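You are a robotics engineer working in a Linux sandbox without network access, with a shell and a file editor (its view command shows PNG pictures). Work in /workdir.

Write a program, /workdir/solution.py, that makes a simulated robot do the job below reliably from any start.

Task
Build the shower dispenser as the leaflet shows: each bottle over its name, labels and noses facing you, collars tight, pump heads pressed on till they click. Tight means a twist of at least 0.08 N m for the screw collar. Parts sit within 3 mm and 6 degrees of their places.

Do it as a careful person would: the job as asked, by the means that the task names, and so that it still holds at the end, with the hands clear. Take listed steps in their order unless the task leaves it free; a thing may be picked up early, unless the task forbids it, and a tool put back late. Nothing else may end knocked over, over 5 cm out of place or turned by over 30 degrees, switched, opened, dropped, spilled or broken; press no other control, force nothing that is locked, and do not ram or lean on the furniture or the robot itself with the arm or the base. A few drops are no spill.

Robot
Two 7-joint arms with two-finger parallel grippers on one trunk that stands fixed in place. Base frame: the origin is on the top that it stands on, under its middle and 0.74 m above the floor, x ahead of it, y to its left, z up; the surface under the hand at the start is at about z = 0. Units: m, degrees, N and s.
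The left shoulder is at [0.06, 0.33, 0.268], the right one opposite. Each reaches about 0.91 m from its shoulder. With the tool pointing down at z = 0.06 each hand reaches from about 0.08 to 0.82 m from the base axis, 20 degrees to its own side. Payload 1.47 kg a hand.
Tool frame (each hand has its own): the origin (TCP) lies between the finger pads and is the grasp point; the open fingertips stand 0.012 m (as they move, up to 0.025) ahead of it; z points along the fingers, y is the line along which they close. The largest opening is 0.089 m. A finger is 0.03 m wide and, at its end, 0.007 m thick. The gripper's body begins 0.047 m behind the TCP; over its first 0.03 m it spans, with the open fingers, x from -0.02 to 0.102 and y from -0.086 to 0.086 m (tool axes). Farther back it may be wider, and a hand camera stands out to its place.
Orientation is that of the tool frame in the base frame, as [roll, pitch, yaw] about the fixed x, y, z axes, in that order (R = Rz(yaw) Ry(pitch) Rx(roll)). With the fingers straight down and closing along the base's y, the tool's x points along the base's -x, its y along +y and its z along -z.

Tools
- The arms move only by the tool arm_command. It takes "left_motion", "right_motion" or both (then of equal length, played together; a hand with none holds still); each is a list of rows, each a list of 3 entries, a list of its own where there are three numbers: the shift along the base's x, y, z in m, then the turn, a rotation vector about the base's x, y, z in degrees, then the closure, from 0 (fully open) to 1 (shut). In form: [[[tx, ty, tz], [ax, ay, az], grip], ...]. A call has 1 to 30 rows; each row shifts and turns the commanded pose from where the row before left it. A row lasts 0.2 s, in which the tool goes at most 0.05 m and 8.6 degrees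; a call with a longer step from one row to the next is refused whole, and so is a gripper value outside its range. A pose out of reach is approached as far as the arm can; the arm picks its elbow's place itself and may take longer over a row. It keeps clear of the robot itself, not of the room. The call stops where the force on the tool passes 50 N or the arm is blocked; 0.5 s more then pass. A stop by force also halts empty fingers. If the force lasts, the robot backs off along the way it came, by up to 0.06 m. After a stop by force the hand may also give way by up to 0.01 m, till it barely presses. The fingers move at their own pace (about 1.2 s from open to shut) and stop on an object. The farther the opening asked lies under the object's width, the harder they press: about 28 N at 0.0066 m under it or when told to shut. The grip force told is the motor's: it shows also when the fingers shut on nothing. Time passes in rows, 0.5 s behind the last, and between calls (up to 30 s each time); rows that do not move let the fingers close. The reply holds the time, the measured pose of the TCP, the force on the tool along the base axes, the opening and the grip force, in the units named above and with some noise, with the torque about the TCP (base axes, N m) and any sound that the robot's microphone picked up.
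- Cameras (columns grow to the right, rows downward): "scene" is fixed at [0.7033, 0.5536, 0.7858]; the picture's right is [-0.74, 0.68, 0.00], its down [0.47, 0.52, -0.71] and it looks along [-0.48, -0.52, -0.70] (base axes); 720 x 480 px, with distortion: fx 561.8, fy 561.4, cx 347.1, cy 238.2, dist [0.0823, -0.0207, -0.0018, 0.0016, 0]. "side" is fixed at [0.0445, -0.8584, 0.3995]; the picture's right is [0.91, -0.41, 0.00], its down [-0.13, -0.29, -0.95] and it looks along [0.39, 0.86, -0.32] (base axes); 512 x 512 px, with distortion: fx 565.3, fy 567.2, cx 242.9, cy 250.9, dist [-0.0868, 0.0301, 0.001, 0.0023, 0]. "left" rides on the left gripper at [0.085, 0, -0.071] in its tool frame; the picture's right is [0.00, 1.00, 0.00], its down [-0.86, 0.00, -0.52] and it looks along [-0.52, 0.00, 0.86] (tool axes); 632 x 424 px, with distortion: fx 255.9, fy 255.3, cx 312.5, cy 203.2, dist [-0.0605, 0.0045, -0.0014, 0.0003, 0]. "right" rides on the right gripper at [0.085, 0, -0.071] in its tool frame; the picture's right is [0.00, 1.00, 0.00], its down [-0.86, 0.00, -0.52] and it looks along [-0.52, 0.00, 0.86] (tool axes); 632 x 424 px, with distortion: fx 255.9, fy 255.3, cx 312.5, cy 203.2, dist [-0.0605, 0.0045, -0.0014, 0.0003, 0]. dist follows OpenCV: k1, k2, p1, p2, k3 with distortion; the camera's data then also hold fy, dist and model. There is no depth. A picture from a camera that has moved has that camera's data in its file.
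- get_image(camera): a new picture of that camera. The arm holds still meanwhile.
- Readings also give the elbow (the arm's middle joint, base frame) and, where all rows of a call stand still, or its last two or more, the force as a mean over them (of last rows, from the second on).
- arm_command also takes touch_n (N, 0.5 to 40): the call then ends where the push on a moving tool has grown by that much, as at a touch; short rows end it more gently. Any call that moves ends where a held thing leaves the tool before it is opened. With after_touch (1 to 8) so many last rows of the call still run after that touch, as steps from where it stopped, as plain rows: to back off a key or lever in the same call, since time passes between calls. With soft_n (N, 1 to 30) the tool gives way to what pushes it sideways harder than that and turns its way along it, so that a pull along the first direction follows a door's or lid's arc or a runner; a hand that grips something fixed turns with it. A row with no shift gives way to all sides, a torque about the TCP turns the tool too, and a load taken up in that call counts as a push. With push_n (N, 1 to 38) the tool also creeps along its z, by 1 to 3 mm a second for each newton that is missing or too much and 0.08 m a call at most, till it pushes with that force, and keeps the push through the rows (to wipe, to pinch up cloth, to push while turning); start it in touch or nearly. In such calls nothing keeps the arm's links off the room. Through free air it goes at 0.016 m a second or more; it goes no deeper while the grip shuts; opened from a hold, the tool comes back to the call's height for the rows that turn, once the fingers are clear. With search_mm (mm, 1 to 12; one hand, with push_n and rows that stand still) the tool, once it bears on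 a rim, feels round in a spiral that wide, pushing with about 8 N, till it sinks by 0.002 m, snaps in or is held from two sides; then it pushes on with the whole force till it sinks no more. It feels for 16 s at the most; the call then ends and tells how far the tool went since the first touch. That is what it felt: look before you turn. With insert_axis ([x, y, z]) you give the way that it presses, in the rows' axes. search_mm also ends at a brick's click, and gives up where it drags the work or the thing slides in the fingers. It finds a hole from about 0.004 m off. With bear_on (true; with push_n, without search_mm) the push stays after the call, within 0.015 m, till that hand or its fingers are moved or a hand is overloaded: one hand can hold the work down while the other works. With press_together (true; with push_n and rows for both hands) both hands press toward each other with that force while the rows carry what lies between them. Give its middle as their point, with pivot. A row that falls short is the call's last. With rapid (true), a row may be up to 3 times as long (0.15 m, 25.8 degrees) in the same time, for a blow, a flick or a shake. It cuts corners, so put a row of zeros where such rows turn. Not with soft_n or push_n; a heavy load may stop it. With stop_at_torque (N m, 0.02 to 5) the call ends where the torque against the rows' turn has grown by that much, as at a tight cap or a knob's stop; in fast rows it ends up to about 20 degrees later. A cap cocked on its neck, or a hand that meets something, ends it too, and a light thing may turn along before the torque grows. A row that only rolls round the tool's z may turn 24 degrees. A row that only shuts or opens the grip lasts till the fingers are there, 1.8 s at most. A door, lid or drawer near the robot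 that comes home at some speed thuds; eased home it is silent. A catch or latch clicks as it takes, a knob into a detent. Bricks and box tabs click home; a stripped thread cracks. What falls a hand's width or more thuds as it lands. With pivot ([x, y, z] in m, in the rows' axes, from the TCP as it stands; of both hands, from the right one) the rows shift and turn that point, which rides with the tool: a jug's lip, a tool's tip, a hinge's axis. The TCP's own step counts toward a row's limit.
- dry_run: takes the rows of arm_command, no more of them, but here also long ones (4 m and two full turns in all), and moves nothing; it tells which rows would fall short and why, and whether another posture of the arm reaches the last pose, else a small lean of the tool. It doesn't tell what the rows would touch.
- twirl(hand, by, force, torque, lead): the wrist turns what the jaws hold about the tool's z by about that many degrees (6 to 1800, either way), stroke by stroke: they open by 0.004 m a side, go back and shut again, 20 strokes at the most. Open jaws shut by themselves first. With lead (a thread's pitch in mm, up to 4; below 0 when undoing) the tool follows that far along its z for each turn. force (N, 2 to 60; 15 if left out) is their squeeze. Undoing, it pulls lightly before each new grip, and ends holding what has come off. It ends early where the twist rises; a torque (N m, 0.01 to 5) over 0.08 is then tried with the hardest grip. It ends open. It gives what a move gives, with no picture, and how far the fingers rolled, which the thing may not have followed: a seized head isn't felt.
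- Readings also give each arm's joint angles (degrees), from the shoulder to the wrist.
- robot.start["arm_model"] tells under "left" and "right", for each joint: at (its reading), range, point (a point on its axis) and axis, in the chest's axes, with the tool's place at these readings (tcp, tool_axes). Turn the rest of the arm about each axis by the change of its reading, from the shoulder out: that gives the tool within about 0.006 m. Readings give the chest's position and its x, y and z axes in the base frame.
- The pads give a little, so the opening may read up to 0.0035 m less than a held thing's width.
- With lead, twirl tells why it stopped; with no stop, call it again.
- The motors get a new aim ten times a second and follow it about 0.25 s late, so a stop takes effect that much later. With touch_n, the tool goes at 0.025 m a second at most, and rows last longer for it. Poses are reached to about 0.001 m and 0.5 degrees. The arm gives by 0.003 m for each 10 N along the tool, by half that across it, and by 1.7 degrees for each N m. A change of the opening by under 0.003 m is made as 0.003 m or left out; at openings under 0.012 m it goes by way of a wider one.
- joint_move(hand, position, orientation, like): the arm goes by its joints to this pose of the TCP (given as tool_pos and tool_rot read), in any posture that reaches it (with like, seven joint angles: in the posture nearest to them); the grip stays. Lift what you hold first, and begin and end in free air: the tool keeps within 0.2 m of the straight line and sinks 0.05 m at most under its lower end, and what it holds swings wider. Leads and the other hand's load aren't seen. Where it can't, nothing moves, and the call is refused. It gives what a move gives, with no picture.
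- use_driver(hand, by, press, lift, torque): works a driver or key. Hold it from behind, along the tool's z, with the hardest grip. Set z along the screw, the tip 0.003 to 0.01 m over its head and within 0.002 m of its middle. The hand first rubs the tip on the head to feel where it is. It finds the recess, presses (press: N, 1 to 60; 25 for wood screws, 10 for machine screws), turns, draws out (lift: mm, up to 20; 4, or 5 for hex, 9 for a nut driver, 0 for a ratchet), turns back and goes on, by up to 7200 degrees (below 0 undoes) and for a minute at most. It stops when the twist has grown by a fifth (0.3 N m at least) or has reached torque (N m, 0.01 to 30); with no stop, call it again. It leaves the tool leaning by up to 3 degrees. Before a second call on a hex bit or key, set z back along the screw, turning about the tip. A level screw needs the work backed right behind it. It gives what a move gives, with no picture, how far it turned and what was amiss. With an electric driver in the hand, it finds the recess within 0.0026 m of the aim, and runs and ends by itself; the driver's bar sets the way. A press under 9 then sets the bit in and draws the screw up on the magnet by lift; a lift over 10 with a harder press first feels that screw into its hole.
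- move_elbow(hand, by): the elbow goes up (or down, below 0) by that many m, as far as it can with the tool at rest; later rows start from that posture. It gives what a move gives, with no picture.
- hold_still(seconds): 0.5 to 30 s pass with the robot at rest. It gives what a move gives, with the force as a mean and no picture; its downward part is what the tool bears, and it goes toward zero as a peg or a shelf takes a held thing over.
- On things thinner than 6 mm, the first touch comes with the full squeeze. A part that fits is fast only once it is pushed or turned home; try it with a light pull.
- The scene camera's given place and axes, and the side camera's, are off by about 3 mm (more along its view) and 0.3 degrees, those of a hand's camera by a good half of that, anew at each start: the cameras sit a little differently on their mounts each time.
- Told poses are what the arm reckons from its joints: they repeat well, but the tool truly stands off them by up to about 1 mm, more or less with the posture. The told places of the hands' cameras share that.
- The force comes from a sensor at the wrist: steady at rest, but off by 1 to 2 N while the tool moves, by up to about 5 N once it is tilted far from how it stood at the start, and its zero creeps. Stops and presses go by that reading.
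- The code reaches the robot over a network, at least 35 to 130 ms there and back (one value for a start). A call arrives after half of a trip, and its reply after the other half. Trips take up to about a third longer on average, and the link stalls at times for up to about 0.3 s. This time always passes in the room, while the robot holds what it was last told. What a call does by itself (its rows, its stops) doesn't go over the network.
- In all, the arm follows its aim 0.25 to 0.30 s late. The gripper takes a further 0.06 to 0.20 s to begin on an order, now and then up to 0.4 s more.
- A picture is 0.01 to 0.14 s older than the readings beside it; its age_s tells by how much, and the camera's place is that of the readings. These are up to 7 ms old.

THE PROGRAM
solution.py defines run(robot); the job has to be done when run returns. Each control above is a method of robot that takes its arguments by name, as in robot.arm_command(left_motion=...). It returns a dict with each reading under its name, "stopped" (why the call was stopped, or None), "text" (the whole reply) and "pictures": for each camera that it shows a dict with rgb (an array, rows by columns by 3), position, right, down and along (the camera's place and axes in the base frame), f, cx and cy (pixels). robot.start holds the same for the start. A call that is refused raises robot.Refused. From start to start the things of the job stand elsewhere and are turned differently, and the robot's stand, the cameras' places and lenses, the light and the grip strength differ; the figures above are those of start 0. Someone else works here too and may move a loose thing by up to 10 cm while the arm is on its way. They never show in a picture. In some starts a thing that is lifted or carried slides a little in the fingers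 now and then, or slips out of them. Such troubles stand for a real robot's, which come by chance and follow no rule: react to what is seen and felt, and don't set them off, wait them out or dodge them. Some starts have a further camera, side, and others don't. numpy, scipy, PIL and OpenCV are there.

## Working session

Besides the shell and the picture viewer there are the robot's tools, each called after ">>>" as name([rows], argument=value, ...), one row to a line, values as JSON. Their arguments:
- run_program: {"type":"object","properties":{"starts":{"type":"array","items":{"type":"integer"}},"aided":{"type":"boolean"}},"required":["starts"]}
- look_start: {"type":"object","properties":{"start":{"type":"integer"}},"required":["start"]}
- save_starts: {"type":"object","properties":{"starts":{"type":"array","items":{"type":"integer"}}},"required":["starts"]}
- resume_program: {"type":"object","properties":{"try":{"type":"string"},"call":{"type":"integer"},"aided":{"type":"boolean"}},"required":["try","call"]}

Start 0 reads:
time: 0.0
left_tool_pos: [0.3885, 0.0488, 0.2865]
left_tool_rot: [180.0, 0.0, 180.0]
left_force: [0.0, 0.0, 0.0]
left_ft_torque: [0.0, 0.0, 0.0]
left_opening: 0.0888
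left_grasp_force: 0.0
left_joint angles: [32.5, -8.9, 7.5, 116.9, 1.2, 72.0, -140.5]
left_elbow: [0.0612, 0.3211, 0.566]
right_tool_pos: [0.3248, -0.2187, 0.3657]
right_tool_rot: [179.9, -0.2, -179.9]
right_force: [0.0, 0.0, 0.0]
right_ft_torque: [0.0, 0.0, 0.0]
right_opening: 0.0888
right_grasp_force: 0.1
right_joint angles: [61.9, -41.6, -24.6, 125.5, -15.8, 93.3, -138.0]
right_elbow: [0.004, -0.4801, 0.519]
chest position: [-0.0, 0.0001, 0.268]
chest axes: [[1.0, -0.0002, 0.0], [0.0002, 1.0, 0.0], [0.0, 0.0, 1.0]]
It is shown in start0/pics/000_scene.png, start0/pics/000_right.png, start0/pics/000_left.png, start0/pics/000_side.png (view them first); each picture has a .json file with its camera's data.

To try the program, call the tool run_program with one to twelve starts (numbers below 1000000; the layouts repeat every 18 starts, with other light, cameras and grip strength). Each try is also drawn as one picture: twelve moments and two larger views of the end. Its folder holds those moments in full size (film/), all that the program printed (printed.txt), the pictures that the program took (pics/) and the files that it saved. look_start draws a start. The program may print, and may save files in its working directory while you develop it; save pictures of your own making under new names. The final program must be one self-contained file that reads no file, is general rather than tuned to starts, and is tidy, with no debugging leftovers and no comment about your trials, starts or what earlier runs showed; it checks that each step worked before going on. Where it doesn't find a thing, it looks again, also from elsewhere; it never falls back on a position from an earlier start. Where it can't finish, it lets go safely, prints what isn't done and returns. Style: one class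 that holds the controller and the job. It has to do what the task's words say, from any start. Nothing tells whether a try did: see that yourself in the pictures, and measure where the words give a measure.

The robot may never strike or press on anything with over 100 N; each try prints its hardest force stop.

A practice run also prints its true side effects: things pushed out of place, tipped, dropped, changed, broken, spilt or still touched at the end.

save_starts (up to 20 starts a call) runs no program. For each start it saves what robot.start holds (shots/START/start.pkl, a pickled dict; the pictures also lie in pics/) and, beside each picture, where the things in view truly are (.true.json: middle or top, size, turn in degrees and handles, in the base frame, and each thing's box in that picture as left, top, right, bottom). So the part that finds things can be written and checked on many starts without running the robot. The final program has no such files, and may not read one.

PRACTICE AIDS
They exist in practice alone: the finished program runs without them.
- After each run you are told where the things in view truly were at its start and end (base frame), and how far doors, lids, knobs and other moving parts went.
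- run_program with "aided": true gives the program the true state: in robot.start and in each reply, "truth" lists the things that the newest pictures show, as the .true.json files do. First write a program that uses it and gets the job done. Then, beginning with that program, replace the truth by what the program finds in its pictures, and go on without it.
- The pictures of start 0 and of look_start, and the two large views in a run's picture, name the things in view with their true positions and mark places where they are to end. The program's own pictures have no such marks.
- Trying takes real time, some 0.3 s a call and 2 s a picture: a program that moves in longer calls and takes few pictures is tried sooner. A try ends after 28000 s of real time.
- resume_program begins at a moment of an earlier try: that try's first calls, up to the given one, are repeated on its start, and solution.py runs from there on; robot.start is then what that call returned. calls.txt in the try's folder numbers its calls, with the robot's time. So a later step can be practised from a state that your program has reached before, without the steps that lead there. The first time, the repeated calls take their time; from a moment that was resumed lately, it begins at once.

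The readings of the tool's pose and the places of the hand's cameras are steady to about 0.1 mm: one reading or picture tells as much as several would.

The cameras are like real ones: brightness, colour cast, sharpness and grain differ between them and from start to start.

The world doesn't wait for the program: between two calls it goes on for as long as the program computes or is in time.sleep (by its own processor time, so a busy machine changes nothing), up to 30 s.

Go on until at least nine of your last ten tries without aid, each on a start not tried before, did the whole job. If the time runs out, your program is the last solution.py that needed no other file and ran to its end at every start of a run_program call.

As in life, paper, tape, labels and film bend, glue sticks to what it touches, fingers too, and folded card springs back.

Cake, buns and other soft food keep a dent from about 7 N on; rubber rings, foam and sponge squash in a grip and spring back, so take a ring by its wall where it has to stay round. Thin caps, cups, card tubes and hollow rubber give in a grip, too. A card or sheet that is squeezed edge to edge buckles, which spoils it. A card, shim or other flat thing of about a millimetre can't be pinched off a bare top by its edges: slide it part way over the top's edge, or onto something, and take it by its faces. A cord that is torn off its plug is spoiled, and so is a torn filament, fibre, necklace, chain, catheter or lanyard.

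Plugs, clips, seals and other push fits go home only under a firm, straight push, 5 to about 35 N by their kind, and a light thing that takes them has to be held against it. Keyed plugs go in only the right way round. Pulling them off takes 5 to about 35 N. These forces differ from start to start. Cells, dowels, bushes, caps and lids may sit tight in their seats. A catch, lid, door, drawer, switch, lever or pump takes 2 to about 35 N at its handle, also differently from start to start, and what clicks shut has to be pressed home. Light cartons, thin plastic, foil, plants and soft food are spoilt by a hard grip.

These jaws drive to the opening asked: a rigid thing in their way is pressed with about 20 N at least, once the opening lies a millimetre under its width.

```bash
cd /workdir; ls -laR . | head -60; cat start0/pics/*.json | head -150; nproc; free -g; python3 -V
```

```text
.:
total 16
drwxr-xr-x  4 agent agent 4096 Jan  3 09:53 .
drwxr-xr-x 22 root  root  4096 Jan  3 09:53 ..
drwxr-xr-x  2 agent agent 4096 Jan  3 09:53 pics
drwxr-xr-x  3 agent agent 4096 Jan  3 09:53 start0

./pics:
total 8
drwxr-xr-x 2 agent agent 4096 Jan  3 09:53 .
drwxr-xr-x 4 agent agent 4096 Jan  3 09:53 ..

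./start0:
total 12
drwxr-xr-x 3 agent agent 4096 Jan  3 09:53 .
drwxr-xr-x 4 agent agent 4096 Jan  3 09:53 ..
drwxr-xr-x 2 agent agent 4096 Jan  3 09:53 pics

./start0/pics:
total 1896
drwxr-xr-x 2 agent agent   4096 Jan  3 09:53 .
drwxr-xr-x 3 agent agent   4096 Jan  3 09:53 ..
-rw-r--r-- 1 agent agent    271 Jan  1  1970 000_left.json
-rw-r--r-- 1 agent agent 413154 Jan  1  1970 000_left.png
-rw-r--r-- 1 agent agent    272 Jan  1  1970 000_right.json
-rw-r--r-- 1 agent agent 429272 Jan  1  1970 000_right.png
-rw-r--r-- 1 agent agent    277 Jan  1  1970 000_scene.json
-rw-r--r-- 1 agent agent 611517 Jan  1  1970 000_scene.png
-rw-r--r-- 1 agent agent    275 Jan  1  1970 000_side.json
-rw-r--r-- 1 agent agent 458148 Jan  1  1970 000_side.png
{"position": [0.3027, 0.0485, 0.3584], "right": [-0.0008, 1.0, 0.0012], "down": [0.8554, 0.0, 0.5179], "along": [0.5179, 0.0015, -0.8554], "f": 255.9, "cx": 312.5, "cy": 203.2, "fy": 255.3, "dist": [-0.0605, 0.0045, -0.0014, 0.0003, 0], "model": "radial", "age_s": 0.024}{"position": [0.2393, -0.2186, 0.437], "right": [-0.0021, 1.0, 0.0031], "down": [0.857, 0.0002, 0.5154], "along": [0.5154, 0.0037, -0.857], "f": 255.9, "cx": 312.5, "cy": 203.2, "fy": 255.3, "dist": [-0.0605, 0.0045, -0.0014, 0.0003, 0], "model": "radial", "age_s": 0.049}{"position": [0.7033, 0.5536, 0.7858], "right": [-0.7372, 0.6757, 0.0], "down": [0.4748, 0.5179, -0.7116], "along": [-0.4809, -0.5246, -0.7026], "f": 561.8, "cx": 347.1, "cy": 238.2, "fy": 561.4, "dist": [0.0823, -0.0207, -0.0018, 0.0016, 0], "model": "radial", "age_s": 0.105}{"position": [0.0445, -0.8584, 0.3995], "right": [0.9109, -0.4127, 0.0], "down": [-0.1333, -0.2943, -0.9464], "along": [0.3906, 0.862, -0.3231], "f": 565.3, "cx": 242.9, "cy": 250.9, "fy": 567.2, "dist": [-0.0868, 0.0301, 0.001,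 0.0023, 0], "model": "radial", "age_s": 0.102}2
               total        used        free      shared  buff/cache   available
Mem:               3           0           3           0           0           3
Swap:              0           0           0
Python 3.13.15
```

View /workdir/start0/pics/000_scene.png

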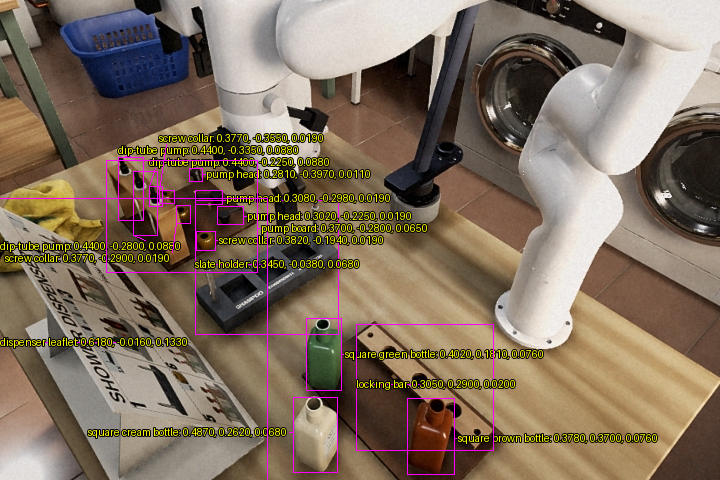

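View /workdir/start0/pics/000_right.png

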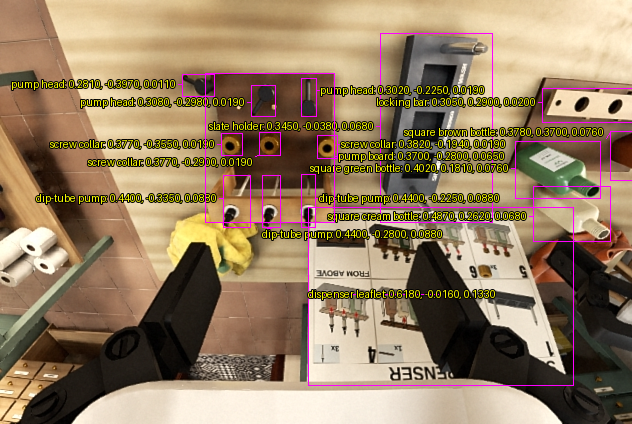

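View /workdir/start0/pics/000_left.png

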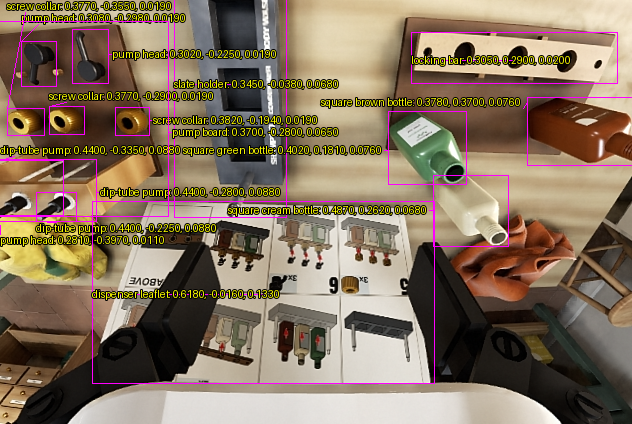

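View /workdir/start0/pics/000_side.png

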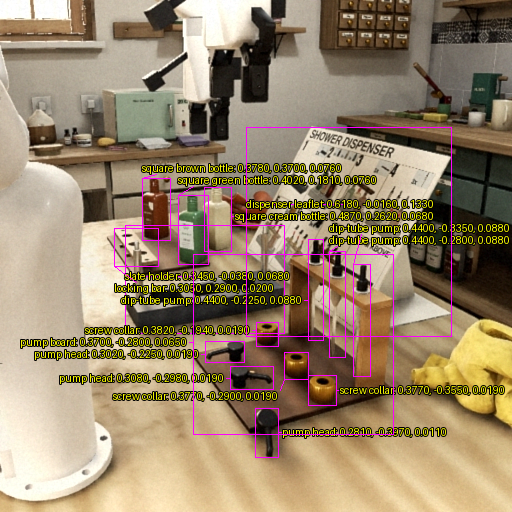

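>>> save_starts(starts=[0,1,2,3,4,5,6,7,8,9,10,11,12,13,14,15,16,17])

```text
shots/0: start.pkl, pics/000_scene.true.json, pics/000_right.true.json, pics/000_left.true.json, pics/000_side.true.json
shots/1: start.pkl, pics/000_scene.true.json, pics/000_right.true.json, pics/000_left.true.json, pics/000_side.true.json
shots/2: start.pkl, pics/000_scene.true.json, pics/000_right.true.json, pics/000_left.true.json, pics/000_side.true.json
shots/3: start.pkl, pics/000_scene.true.json, pics/000_right.true.json, pics/000_left.true.json, pics/000_side.true.json
shots/4: start.pkl, pics/000_scene.true.json, pics/000_right.true.json, pics/000_left.true.json, pics/000_side.true.json
shots/5: start.pkl, pics/000_scene.true.json, pics/000_right.true.json, pics/000_left.true.json, pics/000_side.true.json
shots/6: start.pkl, pics/000_scene.true.json, pics/000_right.true.json, pics/000_left.true.json, pics/000_side.true.json
shots/7: start.pkl, pics/000_scene.true.json, pics/000_right.true.json, pics/000_left.true.json, pics/000_side.true.json
shots/8: start.pkl, pics/000_scene.true.json, pics/000_right.true.json, pics/000_left.true.json, pics/000_side.true.json
shots/9: start.pkl, pics/000_scene.true.json, pics/000_right.true.json, pics/000_left.true.json, pics/000_side.true.json
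shots/10: start.pkl, pics/000_scene.true.json, pics/000_right.true.json, pics/000_left.true.json, pics/000_side.true.json
shots/11: start.pkl, pics/000_scene.true.json, pics/000_right.true.json, pics/000_left.true.json, pics/000_side.true.json
shots/12: start.pkl, pics/000_scene.true.json, pics/000_right.true.json, pics/000_left.true.json, pics/000_side.true.json
shots/13: start.pkl, pics/000_scene.true.json, pics/000_right.true.json, pics/000_left.true.json, pics/000_side.true.json
shots/14: start.pkl, pics/000_scene.true.json, pics/000_right.true.json, pics/000_left.true.json, pics/000_side.true.json
shots/15: start.pkl, pics/000_scene.true.json, pics/000_right.true.json, pics/000_left.true.json, pics/000_side.true.json
shots/16: start.pkl, pics/000_scene.true.json, pics/000_right.true.json, pics/000_left.true.json, pics/000_side.true.json
shots/17: start.pkl, pics/000_scene.true.json, pics/000_right.true.json, pics/000_left.true.json, pics/000_side.true.json
```

>>> look_start(start=1)

```text
time: 0.0
left_tool_pos: [0.4217, 0.1919, 0.2913]
left_tool_rot: [180.0, 0.0, -180.0]
left_force: [0.0, 0.0, 0.0]
left_ft_torque: [0.0, 0.0, 0.0]
left_opening: 0.0888
left_grasp_force: 0.1
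left_joint angles: [38.7, -18.5, -15.5, 124.5, -5.0, 73.4, -154.6]
left_elbow: [0.0341, 0.3691, 0.562]
right_tool_pos: [0.3376, -0.1985, 0.3741]
right_tool_rot: [-180.0, 0.0, 180.0]
right_force: [0.0, 0.0, 0.0]
right_ft_torque: [0.0, 0.0, 0.0]
right_opening: 0.0888
right_grasp_force: 0.1
right_joint angles: [63.5, -36.9, -25.0, 121.6, -14.7, 92.6, -137.6]
right_elbow: [0.0181, -0.463, 0.531]
chest position: [0.0001, 0.0, 0.2679]
chest axes: [[1.0, -0.0002, 0.0], [0.0002, 1.0, 0.0], [0.0, 0.0, 1.0]]
pictures: runs/002_start1/pics/000_scene.png, runs/002_start1/pics/000_right.png, runs/002_start1/pics/000_left.png, runs/002_start1/pics/000_side.png
```

```bash
cd /workdir; ls shots/0 shots/0/pics; python3 -c "
import json,pickle
for c in ['scene','right','left','side']:
    print(c)
    d=json.load(open(f'shots/0/pics/000_{c}.true.json'))
    for x in (d if isinstance(d,list) else [d]): print(x)
s=pickle.load(open('shots/0/start.pkl','rb'))
for k,v in s.items():
    if k!='pictures': print(k,v)
print({k:(v.shape if hasattr(v,'shape') else v) for k,v in s['pictures']['left'].items()})
"; pip list 2>/dev/null
```

```text
shots/0:
pics
start.pkl

shots/0/pics:
000_left.json
000_left.png
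000_left.true.json
000_right.json
000_right.png
000_right.true.json
000_scene.json
000_scene.png
000_scene.true.json
000_side.json
000_side.png
000_side.true.json
scene
{'time_s': 0.0, 'things': [{'name': 'slate holder', 'centre': [0.345, -0.038, 0.068], 'size': [0.25, 0.09, 0.135], 'yaw': 179.0, 'tilt': 0, 'foot_top_z': [0.0, 0.135], 'box': [195, 200, 338, 334]}, {'name': 'square green bottle', 'centre': [0.402, 0.181, 0.076], 'size': [0.046, 0.046, 0.135], 'yaw': -54.0, 'tilt': 0, 'foot_top_z': [0.008, 0.143], 'box': [306, 318, 341, 390]}, {'name': 'square cream bottle', 'centre': [0.487, 0.262, 0.068], 'size': [0.046, 0.046, 0.135], 'yaw': -161.0, 'tilt': 0, 'foot_top_z': [0.0, 0.135], 'box': [293, 397, 337, 472]}, {'name': 'square brown bottle', 'centre': [0.378, 0.37, 0.076], 'size': [0.046, 0.046, 0.135], 'yaw': -62.0, 'tilt': 0, 'foot_top_z': [0.008, 0.143], 'box': [407, 398, 454, 474]}, {'name': 'locking bar', 'centre': [0.305, 0.29, 0.02], 'size': [0.244, 0.04, 0.008], 'yaw': -91.0, 'tilt': 0, 'foot_top_z': [0.016, 0.024], 'box': [356, 324, 493, 450]}, {'name': 'dip-tube pump', 'centre': [0.44, -0.225, 0.088], 'size': [0.022, 0.022, 0.152], 'yaw': -90.0, 'tilt': 0, 'foot_top_z': [0.012, 0.164], 'box': [149, 186, 162, 206]}, {'name': 'dip-tube pump', 'centre': [0.44, -0.28, 0.088], 'size': [0.022, 0.022, 0.152], 'yaw': -90.0, 'tilt': 0, 'foot_top_z': [0.012, 0.164], 'box': [133, 171, 157, 235]}, {'name': 'dip-tube pump', 'centre': [0.44, -0.335, 0.088], 'size': [0.022, 0.022, 0.152], 'yaw': -90.0, 'tilt': 0, 'foot_top_z': [0.012, 0.164], 'box': [118, 157, 143, 220]}, {'name': 'screw collar', 'centre': [0.382, -0.194, 0.019], 'size': [0.032, 0.032, 0.023], 'yaw': -151.0, 'tilt': 0, 'foot_top_z': [0.008, 0.031], 'box': [196, 231, 215, 250]}, {'name': 'pump head', 'centre':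 [0.302, -0.225, 0.019], 'size': [0.024, 0.055, 0.022], 'yaw': -90.0, 'tilt': 0, 'foot_top_z': [0.008, 0.03], 'box': [217, 206, 243, 224]}, {'name': 'screw collar', 'centre': [0.377, -0.29, 0.019], 'size': [0.032, 0.032, 0.023], 'yaw': 87.0, 'tilt': 0, 'foot_top_z': [0.008, 0.031], 'box': [176, 205, 190, 223]}, {'name': 'pump head', 'centre': [0.308, -0.298, 0.019], 'size': [0.024, 0.055, 0.022], 'yaw': 53.0, 'tilt': 0, 'foot_top_z': [0.008, 0.03], 'box': [195, 190, 222, 204]}, {'name': 'screw collar', 'centre': [0.377, -0.355, 0.019], 'size': [0.032, 0.032, 0.023], 'yaw': 168.0, 'tilt': 0, 'foot_top_z': [0.008, 0.031], 'box': [159, 190, 174, 203]}, {'name': 'pump head', 'centre': [0.281, -0.397, 0.011], 'size': [0.024, 0.055, 0.022], 'yaw': -17.0, 'tilt': 23, 'foot_top_z': [-0.011, 0.033], 'box': [189, 168, 202, 181]}, {'name': 'dispenser leaflet', 'centre': [0.618, -0.016, 0.133], 'size': [0.42, 0.193, 0.265], 'yaw': -92.0, 'tilt': 0, 'foot_top_z': [0.0, 0.265], 'box': [-24, 198, 267, 491]}, {'name': 'pump board', 'centre': [0.37, -0.28, 0.065], 'size': [0.19, 0.2, 0.13], 'yaw': -90.0, 'tilt': 0, 'foot_top_z': [0.0, 0.13], 'box': [106, 160, 257, 272]}]}
right
{'time_s': 0.0, 'things': [{'name': 'slate holder', 'centre': [0.345, -0.038, 0.068], 'size': [0.25, 0.09, 0.135], 'yaw': 179.0, 'tilt': 0, 'foot_top_z': [0.0, 0.135], 'box': [380, 33, 492, 222]}, {'name': 'square green bottle', 'centre': [0.402, 0.181, 0.076], 'size': [0.046, 0.046, 0.135], 'yaw': -54.0, 'tilt': 0, 'foot_top_z': [0.008, 0.143], 'box': [515, 141, 600, 198]}, {'name': 'square cream bottle', 'centre': [0.487, 0.262, 0.068], 'size': [0.046, 0.046, 0.135], 'yaw': -161.0, 'tilt': 0, 'foot_top_z': [0.0, 0.135], 'box': [533, 186, 610, 241]}, {'name': 'square brown bottle', 'centre': [0.378, 0.37, 0.076],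 'size': [0.046, 0.046, 0.135], 'yaw': -62.0, 'tilt': 0, 'foot_top_z': [0.008, 0.143], 'box': [610, 131, 660, 180]}, {'name': 'locking bar', 'centre': [0.305, 0.29, 0.02], 'size': [0.244, 0.04, 0.008], 'yaw': -91.0, 'tilt': 0, 'foot_top_z': [0.016, 0.024], 'box': [542, 88, 659, 122]}, {'name': 'dip-tube pump', 'centre': [0.44, -0.225, 0.088], 'size': [0.022, 0.022, 0.152], 'yaw': -90.0, 'tilt': 0, 'foot_top_z': [0.012, 0.164], 'box': [301, 174, 315, 227]}, {'name': 'dip-tube pump', 'centre': [0.44, -0.28, 0.088], 'size': [0.022, 0.022, 0.152], 'yaw': -90.0, 'tilt': 0, 'foot_top_z': [0.012, 0.164], 'box': [262, 175, 280, 227]}, {'name': 'dip-tube pump', 'centre': [0.44, -0.335, 0.088], 'size': [0.022, 0.022, 0.152], 'yaw': -90.0, 'tilt': 0, 'foot_top_z': [0.012, 0.164], 'box': [223, 175, 250, 227]}, {'name': 'screw collar', 'centre': [0.382, -0.194, 0.019], 'size': [0.032, 0.032, 0.023], 'yaw': -151.0, 'tilt': 0, 'foot_top_z': [0.008, 0.031], 'box': [317, 135, 337, 158]}, {'name': 'pump head', 'centre': [0.302, -0.225, 0.019], 'size': [0.024, 0.055, 0.022], 'yaw': -90.0, 'tilt': 0, 'foot_top_z': [0.008, 0.03], 'box': [301, 78, 316, 116]}, {'name': 'screw collar', 'centre': [0.377, -0.29, 0.019], 'size': [0.032, 0.032, 0.023], 'yaw': 87.0, 'tilt': 0, 'foot_top_z': [0.008, 0.031], 'box': [259, 132, 280, 155]}, {'name': 'pump head', 'centre': [0.308, -0.298, 0.019], 'size': [0.024, 0.055, 0.022], 'yaw': 53.0, 'tilt': 0, 'foot_top_z': [0.008, 0.03], 'box': [251, 85, 275, 116]}, {'name': 'screw collar', 'centre': [0.377, -0.355, 0.019], 'size': [0.032, 0.032, 0.023], 'yaw': 168.0, 'tilt': 0, 'foot_top_z': [0.008, 0.031], 'box': [221, 133, 242, 155]}, {'name': 'pump head', 'centre': [0.281, -0.397, 0.011], 'size': [0.024, 0.055, 0.022], 'yaw': -17.0, 'tilt': 23, 'foot_top_z': [-0.011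, 0.033], 'box': [182, 74, 214, 96]}, {'name': 'dispenser leaflet', 'centre': [0.618, -0.016, 0.133], 'size': [0.42, 0.193, 0.265], 'yaw': -92.0, 'tilt': 0, 'foot_top_z': [0.0, 0.265], 'box': [308, 207, 573, 385]}, {'name': 'pump board', 'centre': [0.37, -0.28, 0.065], 'size': [0.19, 0.2, 0.13], 'yaw': -90.0, 'tilt': 0, 'foot_top_z': [0.0, 0.13], 'box': [205, 73, 334, 222]}]}
left
{'time_s': 0.0, 'things': [{'name': 'slate holder', 'centre': [0.345, -0.038, 0.068], 'size': [0.25, 0.09, 0.135], 'yaw': 179.0, 'tilt': 0, 'foot_top_z': [0.0, 0.135], 'box': [174, -44, 286, 217]}, {'name': 'square green bottle', 'centre': [0.402, 0.181, 0.076], 'size': [0.046, 0.046, 0.135], 'yaw': -54.0, 'tilt': 0, 'foot_top_z': [0.008, 0.143], 'box': [388, 111, 466, 184]}, {'name': 'square cream bottle', 'centre': [0.487, 0.262, 0.068], 'size': [0.046, 0.046, 0.135], 'yaw': -161.0, 'tilt': 0, 'foot_top_z': [0.0, 0.135], 'box': [433, 175, 508, 246]}, {'name': 'square brown bottle', 'centre': [0.378, 0.37, 0.076], 'size': [0.046, 0.046, 0.135], 'yaw': -62.0, 'tilt': 0, 'foot_top_z': [0.008, 0.143], 'box': [527, 97, 656, 165]}, {'name': 'locking bar', 'centre': [0.305, 0.29, 0.02], 'size': [0.244, 0.04, 0.008], 'yaw': -91.0, 'tilt': 0, 'foot_top_z': [0.016, 0.024], 'box': [411, 32, 617, 83]}, {'name': 'dip-tube pump', 'centre': [0.44, -0.225, 0.088], 'size': [0.022, 0.022, 0.152], 'yaw': -90.0, 'tilt': 0, 'foot_top_z': [0.012, 0.164], 'box': [36, 192, 76, 221]}, {'name': 'dip-tube pump', 'centre': [0.44, -0.28, 0.088], 'size': [0.022, 0.022, 0.152], 'yaw': -90.0, 'tilt': 0, 'foot_top_z': [0.012, 0.164], 'box': [-9, 159, 96, 221]}, {'name': 'dip-tube pump', 'centre': [0.44, -0.335, 0.088], 'size': [0.022, 0.022, 0.152], 'yaw': -90.0, 'tilt': 0, 'foot_top_z': [0.012, 0.164], 'box': [-34, 160, 63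, 215]}, {'name': 'screw collar', 'centre': [0.382, -0.194, 0.019], 'size': [0.032, 0.032, 0.023], 'yaw': -151.0, 'tilt': 0, 'foot_top_z': [0.008, 0.031], 'box': [115, 107, 149, 135]}, {'name': 'pump head', 'centre': [0.302, -0.225, 0.019], 'size': [0.024, 0.055, 0.022], 'yaw': -90.0, 'tilt': 0, 'foot_top_z': [0.008, 0.03], 'box': [72, 29, 108, 83]}, {'name': 'screw collar', 'centre': [0.377, -0.29, 0.019], 'size': [0.032, 0.032, 0.023], 'yaw': 87.0, 'tilt': 0, 'foot_top_z': [0.008, 0.031], 'box': [49, 106, 84, 134]}, {'name': 'pump head', 'centre': [0.308, -0.298, 0.019], 'size': [0.024, 0.055, 0.022], 'yaw': 53.0, 'tilt': 0, 'foot_top_z': [0.008, 0.03], 'box': [21, 41, 56, 86]}, {'name': 'screw collar', 'centre': [0.377, -0.355, 0.019], 'size': [0.032, 0.032, 0.023], 'yaw': 168.0, 'tilt': 0, 'foot_top_z': [0.008, 0.031], 'box': [7, 108, 44, 135]}, {'name': 'pump head', 'centre': [0.281, -0.397, 0.011], 'size': [0.024, 0.055, 0.022], 'yaw': -17.0, 'tilt': 23, 'foot_top_z': [-0.011, 0.033], 'box': [-29, 42, -9, 62]}, {'name': 'dispenser leaflet', 'centre': [0.618, -0.016, 0.133], 'size': [0.42, 0.193, 0.265], 'yaw': -92.0, 'tilt': 0, 'foot_top_z': [0.0, 0.265], 'box': [92, 201, 434, 383]}, {'name': 'pump board', 'centre': [0.37, -0.28, 0.065], 'size': [0.19, 0.2, 0.13], 'yaw': -90.0, 'tilt': 0, 'foot_top_z': [0.0, 0.13], 'box': [-34, 21, 168, 216]}]}
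side
{'time_s': 0.0, 'things': [{'name': 'slate holder', 'centre': [0.345, -0.038, 0.068], 'size': [0.25, 0.09, 0.135], 'yaw': 179.0, 'tilt': 0, 'foot_top_z': [0.0, 0.135], 'box': [125, 225, 284, 333]}, {'name': 'square green bottle', 'centre': [0.402, 0.181, 0.076], 'size': [0.046, 0.046, 0.135], 'yaw': -54.0, 'tilt': 0, 'foot_top_z': [0.008, 0.143], 'box': [178, 195, 208, 264]}, {'name': 'square cream bottle', 'centre': [0.487, 0.262, 0.068], 'size': [0.046, 0.046, 0.135], 'yaw': -161.0, 'tilt': 0, 'foot_top_z': [0.0, 0.135], 'box': [204, 187, 231, 251]}, {'name': 'square brown bottle', 'centre': [0.378, 0.37, 0.076], 'size': [0.046, 0.046, 0.135], 'yaw': -62.0, 'tilt': 0, 'foot_top_z': [0.008, 0.143], 'box': [142, 178, 170, 240]}, {'name': 'locking bar', 'centre': [0.305, 0.29, 0.02], 'size': [0.244, 0.04, 0.008], 'yaw': -91.0, 'tilt': 0, 'foot_top_z': [0.016, 0.024], 'box': [114, 228, 158, 266]}, {'name': 'dip-tube pump', 'centre': [0.44, -0.225, 0.088], 'size': [0.022, 0.022, 0.152], 'yaw': -90.0, 'tilt': 0, 'foot_top_z': [0.012, 0.164], 'box': [308, 239, 323, 340]}, {'name': 'dip-tube pump', 'centre': [0.44, -0.28, 0.088], 'size': [0.022, 0.022, 0.152], 'yaw': -90.0, 'tilt': 0, 'foot_top_z': [0.012, 0.164], 'box': [329, 251, 345, 357]}, {'name': 'dip-tube pump', 'centre': [0.44, -0.335, 0.088], 'size': [0.022, 0.022, 0.152], 'yaw': -90.0, 'tilt': 0, 'foot_top_z': [0.012, 0.164], 'box': [353, 264, 370, 376]}, {'name': 'screw collar', 'centre': [0.382, -0.194, 0.019], 'size': [0.032, 0.032, 0.023], 'yaw': -151.0, 'tilt': 0, 'foot_top_z': [0.008, 0.031], 'box': [256, 322, 278, 346]}, {'name': 'pump head', 'centre': [0.302, -0.225, 0.019], 'size': [0.024, 0.055, 0.022], 'yaw': -90.0, 'tilt': 0, 'foot_top_z': [0.008, 0.03], 'box': [205, 341, 244, 362]}, {'name': 'screw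 collar', 'centre': [0.377, -0.29, 0.019], 'size': [0.032, 0.032, 0.023], 'yaw': 87.0, 'tilt': 0, 'foot_top_z': [0.008, 0.031], 'box': [284, 352, 308, 379]}, {'name': 'pump head', 'centre': [0.308, -0.298, 0.019], 'size': [0.024, 0.055, 0.022], 'yaw': 53.0, 'tilt': 0, 'foot_top_z': [0.008, 0.03], 'box': [230, 366, 273, 389]}, {'name': 'screw collar', 'centre': [0.377, -0.355, 0.019], 'size': [0.032, 0.032, 0.023], 'yaw': 168.0, 'tilt': 0, 'foot_top_z': [0.008, 0.031], 'box': [308, 375, 336, 405]}, {'name': 'pump head', 'centre': [0.281, -0.397, 0.011], 'size': [0.024, 0.055, 0.022], 'yaw': -17.0, 'tilt': 23, 'foot_top_z': [-0.011, 0.033], 'box': [255, 408, 278, 457]}, {'name': 'dispenser leaflet', 'centre': [0.618, -0.016, 0.133], 'size': [0.42, 0.193, 0.265], 'yaw': -92.0, 'tilt': 0, 'foot_top_z': [0.0, 0.265], 'box': [246, 127, 451, 336]}, {'name': 'pump board', 'centre': [0.37, -0.28, 0.065], 'size': [0.19, 0.2, 0.13], 'yaw': -90.0, 'tilt': 0, 'foot_top_z': [0.0, 0.13], 'box': [193, 254, 393, 434]}]}
stopped None
text time: 0.0
left_tool_pos: [0.3885, 0.0488, 0.2865]
left_tool_rot: [180.0, 0.0, 180.0]
left_force: [0.0, 0.0, 0.0]
left_ft_torque: [0.0, 0.0, 0.0]
left_opening: 0.0888
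left_grasp_force: 0.0
left_joint angles: [32.5, -8.9, 7.5, 116.9, 1.2, 72.0, -140.5]
left_elbow: [0.0612, 0.3211, 0.566]
right_tool_pos: [0.3248, -0.2187, 0.3657]
right_tool_rot: [179.9, -0.2, -179.9]
right_force: [0.0, 0.0, 0.0]
right_ft_torque: [0.0, 0.0, 0.0]
right_opening: 0.0888
right_grasp_force: 0.1
right_joint angles: [61.9, -41.6, -24.6, 125.5, -15.8, 93.3, -138.0]
right_elbow: [0.004, -0.4801, 0.519]
chest position: [-0.0, 0.0001, 0.268]
chest axes: [[1.0, -0.0002, 0.0], [0.0002, 1.0, 0.0], [0.0, 0.0, 1.0]]
time 0.0
left_tool_pos [0.3885, 0.0488, 0.2865]
left_tool_rot [180.0, 0.0, 180.0]
left_force [0.0, 0.0, 0.0]
left_ft_torque [0.0, 0.0, 0.0]
left_opening 0.0888
left_grasp_force 0.0
left_joint angles [32.5, -8.9, 7.5, 116.9, 1.2, 72.0, -140.5]
left_elbow [0.0612, 0.3211, 0.566]
right_tool_pos [0.3248, -0.2187, 0.3657]
right_tool_rot [179.9, -0.2, -179.9]
right_force [0.0, 0.0, 0.0]
right_ft_torque [0.0, 0.0, 0.0]
right_opening 0.0888
right_grasp_force 0.1
right_joint angles [61.9, -41.6, -24.6, 125.5, -15.8, 93.3, -138.0]
right_elbow [0.004, -0.4801, 0.519]
chest position [-0.0, 0.0001, 0.268]
chest axes [[1.0, -0.0002, 0.0], [0.0002, 1.0, 0.0], [0.0, 0.0, 1.0]]
arm_model {'left': {'at': [32.51, -8.93, 7.48, 116.85, 1.22, 72.03, -140.48], 'range': [[-175.0, 175.0], [-116.0, 118.0], [-175.0, 175.0], [-3.0, 181.0], [-175.0, 175.0], [-95.0, 178.0], [-175.0, 175.0]], 'point': [[0.06, 0.33, 0.0], [0.06, 0.33, 0.0], [0.0217, 0.3544, 0.2895], [0.0614, 0.321, 0.2976], [0.33, 0.0972, 0.2654], [0.33, 0.0972, 0.2654], [0.3886, 0.0488, 0.1684]], 'axis': [[0.0, 0.0, -1.0], [0.5375, 0.8433, 0.0], [0.1308, -0.0834, -0.9879], [0.6414, 0.7669, 0.0202], [-0.7335, 0.6054, 0.309], [0.6365, 0.7713, 0.0], [0.0004, -0.0002, 1.0]], 'slides': [False, False, False, False, False, False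, False], 'tcp': [0.3885, 0.0489, 0.0186], 'tool_axes': [[-1.0, 0.0002, 0.0004], [0.0002, 1.0, 0.0002], [-0.0004, 0.0002, -1.0]]}, 'right': {'at': [61.89, -41.62, -24.57, 125.55, -15.84, 93.31, -137.97], 'range': [[-175.0, 175.0], [-116.0, 118.0], [-175.0, 175.0], [-3.0, 181.0], [-175.0, 175.0], [-95.0, 178.0], [-175.0, 175.0]], 'point': [[0.06, -0.33, 0.0], [0.06, -0.33, 0.0], [-0.0317, -0.5017, 0.2191], [0.0044, -0.4805, 0.2508], [0.2694, -0.27, 0.3446], [0.2694, -0.27, 0.3446], [0.3254, -0.2189, 0.2476]], 'axis': [[0.0, 0.0, 1.0], [-0.882, 0.4712, 0.0], [-0.313, -0.5859, 0.7475], [-0.6558, 0.7026, 0.2762], [0.741, 0.6691, 0.0569], [-0.6704, 0.742, 0.0039], [-0.0033, 0.0023, -1.0]], 'slides': [False, False, False, False, False, False, False], 'tcp': [0.325, -0.2185, 0.0978], 'tool_axes': [[-1.0, -0.0011, 0.0033], [-0.0011, 1.0, 0.0023], [-0.0033, 0.0023, -1.0]]}}
{'position': (3,), 'right': (3,), 'down': (3,), 'along': (3,), 'f': 255.9, 'cx': 312.5, 'cy': 203.2, 'fy': 255.3, 'dist': (5,), 'model': 'radial', 'age_s': 0.024, 'rgb': (424, 632, 3)}
```

```bash
cd /workdir; python3 -c "
import json,pickle
import numpy, scipy, cv2, PIL
print(numpy.__version__, scipy.__version__, cv2.__version__, PIL.__version__)
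import os
for n in range(18):
    seen={}
    for c in ['scene','right','left','side']:
        p=f'shots/{n}/pics/000_{c}.true.json'
        if not os.path.exists(p): continue
        d=json.load(open(p))
        for t in d['things']:
            seen[(t['name'],tuple(t['centre']))]=t
    s=pickle.load(open(f'shots/{n}/start.pkl','rb'))
    print('---',n, s['left_tool_pos'], s['right_tool_pos'], s['chest position'], list(s['pictures']))
    for k in sorted(seen):
        t=seen[k]
        print('  ',t['name'],t['centre'],t['size'],t['yaw'],t['tilt'],t['foot_top_z'], {a:b for a,b in t.items() if a not in ('name','centre','size','yaw','tilt','foot_top_z','box')})
" > /tmp/all.txt; head -110 /tmp/all.txt; which gcc g++ cc clang; python3 -c "import torch" ; python3 -c "import sklearn"; python3 -c "import matplotlib";python3 -c "import numba"
```

```text
2.3.5 1.16.1 4.12.0 12.3.0
--- 0 [0.3885, 0.0488, 0.2865] [0.3248, -0.2187, 0.3657] [-0.0, 0.0001, 0.268] ['scene', 'right', 'left', 'side']
   dip-tube pump [0.44, -0.335, 0.088] [0.022, 0.022, 0.152] -90.0 0 [0.012, 0.164] {}
   dip-tube pump [0.44, -0.28, 0.088] [0.022, 0.022, 0.152] -90.0 0 [0.012, 0.164] {}
   dip-tube pump [0.44, -0.225, 0.088] [0.022, 0.022, 0.152] -90.0 0 [0.012, 0.164] {}
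   dispenser leaflet [0.618, -0.016, 0.133] [0.42, 0.193, 0.265] -92.0 0 [0.0, 0.265] {}
   locking bar [0.305, 0.29, 0.02] [0.244, 0.04, 0.008] -91.0 0 [0.016, 0.024] {}
   pump board [0.37, -0.28, 0.065] [0.19, 0.2, 0.13] -90.0 0 [0.0, 0.13] {}
   pump head [0.281, -0.397, 0.011] [0.024, 0.055, 0.022] -17.0 23 [-0.011, 0.033] {}
   pump head [0.302, -0.225, 0.019] [0.024, 0.055, 0.022] -90.0 0 [0.008, 0.03] {}
   pump head [0.308, -0.298, 0.019] [0.024, 0.055, 0.022] 53.0 0 [0.008, 0.03] {}
   screw collar [0.377, -0.355, 0.019] [0.032, 0.032, 0.023] 168.0 0 [0.008, 0.031] {}
   screw collar [0.377, -0.29, 0.019] [0.032, 0.032, 0.023] 87.0 0 [0.008, 0.031] {}
   screw collar [0.382, -0.194, 0.019] [0.032, 0.032, 0.023] -151.0 0 [0.008, 0.031] {}
   slate holder [0.345, -0.038, 0.068] [0.25, 0.09, 0.135] 179.0 0 [0.0, 0.135] {}
   square brown bottle [0.378, 0.37, 0.076] [0.046, 0.046, 0.135] -62.0 0 [0.008, 0.143] {}
   square cream bottle [0.487, 0.262, 0.068] [0.046, 0.046, 0.135] -161.0 0 [0.0, 0.135] {}
   square green bottle [0.402, 0.181, 0.076] [0.046, 0.046, 0.135] -54.0 0 [0.008, 0.143] {}
--- 1 [0.4217, 0.1919, 0.2913] [0.3376, -0.1985, 0.3741] [0.0001, 0.0, 0.2679] ['scene', 'right', 'left', 'side']
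   dip-tube pump [0.34, -0.235, 0.088] [0.022, 0.022, 0.152] -90.0 0 [0.012, 0.164] {}
   dip-tube pump [0.34, -0.18, 0.088] [0.022, 0.022, 0.152] -90.0 0 [0.012, 0.164] {}
   dip-tube pump [0.34, -0.125, 0.088] [0.022, 0.022, 0.152] -90.0 0 [0.012, 0.164] {}
   dispenser leaflet [0.504, 0.066, 0.133] [0.42, 0.193, 0.265] -87.0 0 [0.0, 0.265] {}
   locking bar [0.215, 0.39, 0.02] [0.244, 0.04, 0.008] -90.0 0 [0.016, 0.024] {}
   pump board [0.27, -0.18, 0.065] [0.19, 0.2, 0.13] -90.0 0 [0.0, 0.13] {}
   pump head [0.182, -0.244, 0.019] [0.024, 0.055, 0.022] 142.0 0 [0.008, 0.03] {}
   pump head [0.191, -0.06, 0.01] [0.024, 0.055, 0.022] 173.0 20 [-0.01, 0.031] {}
   pump head [0.202, -0.125, 0.019] [0.024, 0.055, 0.022] -90.0 0 [0.008, 0.03] {}
   screw collar [0.262, -0.076, 0.016] [0.032, 0.032, 0.023] 171.0 22 [-0.001, 0.034] {}
   screw collar [0.27, -0.18, 0.019] [0.032, 0.032, 0.023] -90.0 0 [0.008, 0.031] {}
   screw collar [0.278, -0.267, 0.019] [0.032, 0.032, 0.023] 14.0 0 [0.008, 0.031] {}
   slate holder [0.281, 0.089, 0.068] [0.25, 0.09, 0.135] -86.0 0 [0.0, 0.135] {}
   square brown bottle [0.316, 0.294, 0.076] [0.046, 0.046, 0.135] 107.0 0 [0.008, 0.143] {}
   square cream bottle [0.3, 0.475, 0.076] [0.046, 0.046, 0.135] -90.0 0 [0.008, 0.143] {}
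   square green bottle [0.384, 0.456, 0.068] [0.046, 0.046, 0.135] 43.0 0 [0.0, 0.135] {}
--- 2 [0.4624, 0.0077, 0.3835] [0.4275, -0.4408, 0.3575] [-0.0002, -0.0001, 0.2679] ['scene', 'right', 'left', 'side']
   dip-tube pump [0.34, -0.335, 0.088] [0.022, 0.022, 0.152] -90.0 0 [0.012, 0.164] {}
   dip-tube pump [0.34, -0.28, 0.088] [0.022, 0.022, 0.152] -90.0 0 [0.012, 0.164] {}
   dip-tube pump [0.34, -0.225, 0.088] [0.022, 0.022, 0.152] -90.0 0 [0.012, 0.164] {}
   dispenser leaflet [0.519, -0.052, 0.133] [0.42, 0.193, 0.265] -90.0 0 [0.0, 0.265] {}
   locking bar [0.204, 0.306, 0.02] [0.244, 0.04, 0.008] -84.0 0 [0.016, 0.024] {}
   pump head [0.191, -0.221, 0.019] [0.024, 0.055, 0.022] -73.0 0 [0.008, 0.03] {}
   pump head [0.202, -0.335, 0.019] [0.024, 0.055, 0.022] -90.0 0 [0.008, 0.03] {}
   pump head [0.202, -0.28, 0.019] [0.024, 0.055, 0.022] -90.0 0 [0.008, 0.03] {}
   screw collar [0.264, -0.356, 0.019] [0.032, 0.032, 0.023] -112.0 0 [0.008, 0.031] {}
   screw collar [0.27, -0.28, 0.019] [0.032, 0.032, 0.023] -90.0 0 [0.008, 0.031] {}
   screw collar [0.27, -0.225, 0.019] [0.032, 0.032, 0.023] -90.0 0 [0.008, 0.031] {}
   slate holder [0.262, -0.01, 0.068] [0.25, 0.09, 0.135] -42.0 0 [0.0, 0.135] {}
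   square brown bottle [0.289, 0.315, 0.076] [0.046, 0.046, 0.135] -84.0 0 [0.008, 0.143] {}
   square cream bottle [0.278, 0.205, 0.076] [0.046, 0.046, 0.135] -22.0 0 [0.008, 0.143] {}
   square green bottle [0.394, 0.261, 0.068] [0.046, 0.046, 0.135] -129.0 0 [0.0, 0.135] {}Traceback (most recent call last):
  File "<string>", line 18, in <module>
    print('  ',t['name'],t['centre'],t['size'],t['yaw'],t['tilt'],t['foot_top_z'], {a:b for a,b in t.items() if a not in ('name','centre','size','yaw','tilt','foot_top_z','box')})
                                     ~^^^^^^^^
KeyError: 'size'
which: no gcc in (/usr/local/sbin:/usr/local/bin:/usr/sbin:/usr/bin:/sbin:/bin)
which: no g++ in (/usr/local/sbin:/usr/local/bin:/usr/sbin:/usr/bin:/sbin:/bin)
which: no cc in (/usr/local/sbin:/usr/local/bin:/usr/sbin:/usr/bin:/sbin:/bin)
which: no clang in (/usr/local/sbin:/usr/local/bin:/usr/sbin:/usr/bin:/sbin:/bin)
Traceback (most recent call last):
  File "<string>", line 1, in <module>
    import torch
ModuleNotFoundError: No module named 'torch'
Traceback (most recent call last):
  File "<string>", line 1, in <module>
    import sklearn
ModuleNotFoundError: No module named 'sklearn'
Traceback (most recent call last):
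  File "<string>", line 1, in <module>
    import matplotlib
ModuleNotFoundError: No module named 'matplotlib'
Traceback (most recent call last):
  File "<string>", line 1, in <module>
    import numba
ModuleNotFoundError: No module named 'numba'
```

```bash
cd /workdir; mkdir -p v; python3 -c "
import cv2,numpy as np
for c in ['scene','left']:
    ims=[cv2.imread(f'shots/{n}/pics/000_{c}.png') for n in range(6)]
    ims=[cv2.resize(i,(660,440),interpolation=cv2.INTER_AREA) for i in ims]
    cv2.imwrite(f'v/{c}_a.png',np.vstack([np.hstack(ims[:3]),np.hstack(ims[3:])]))
"
```

```text
(no output)
```

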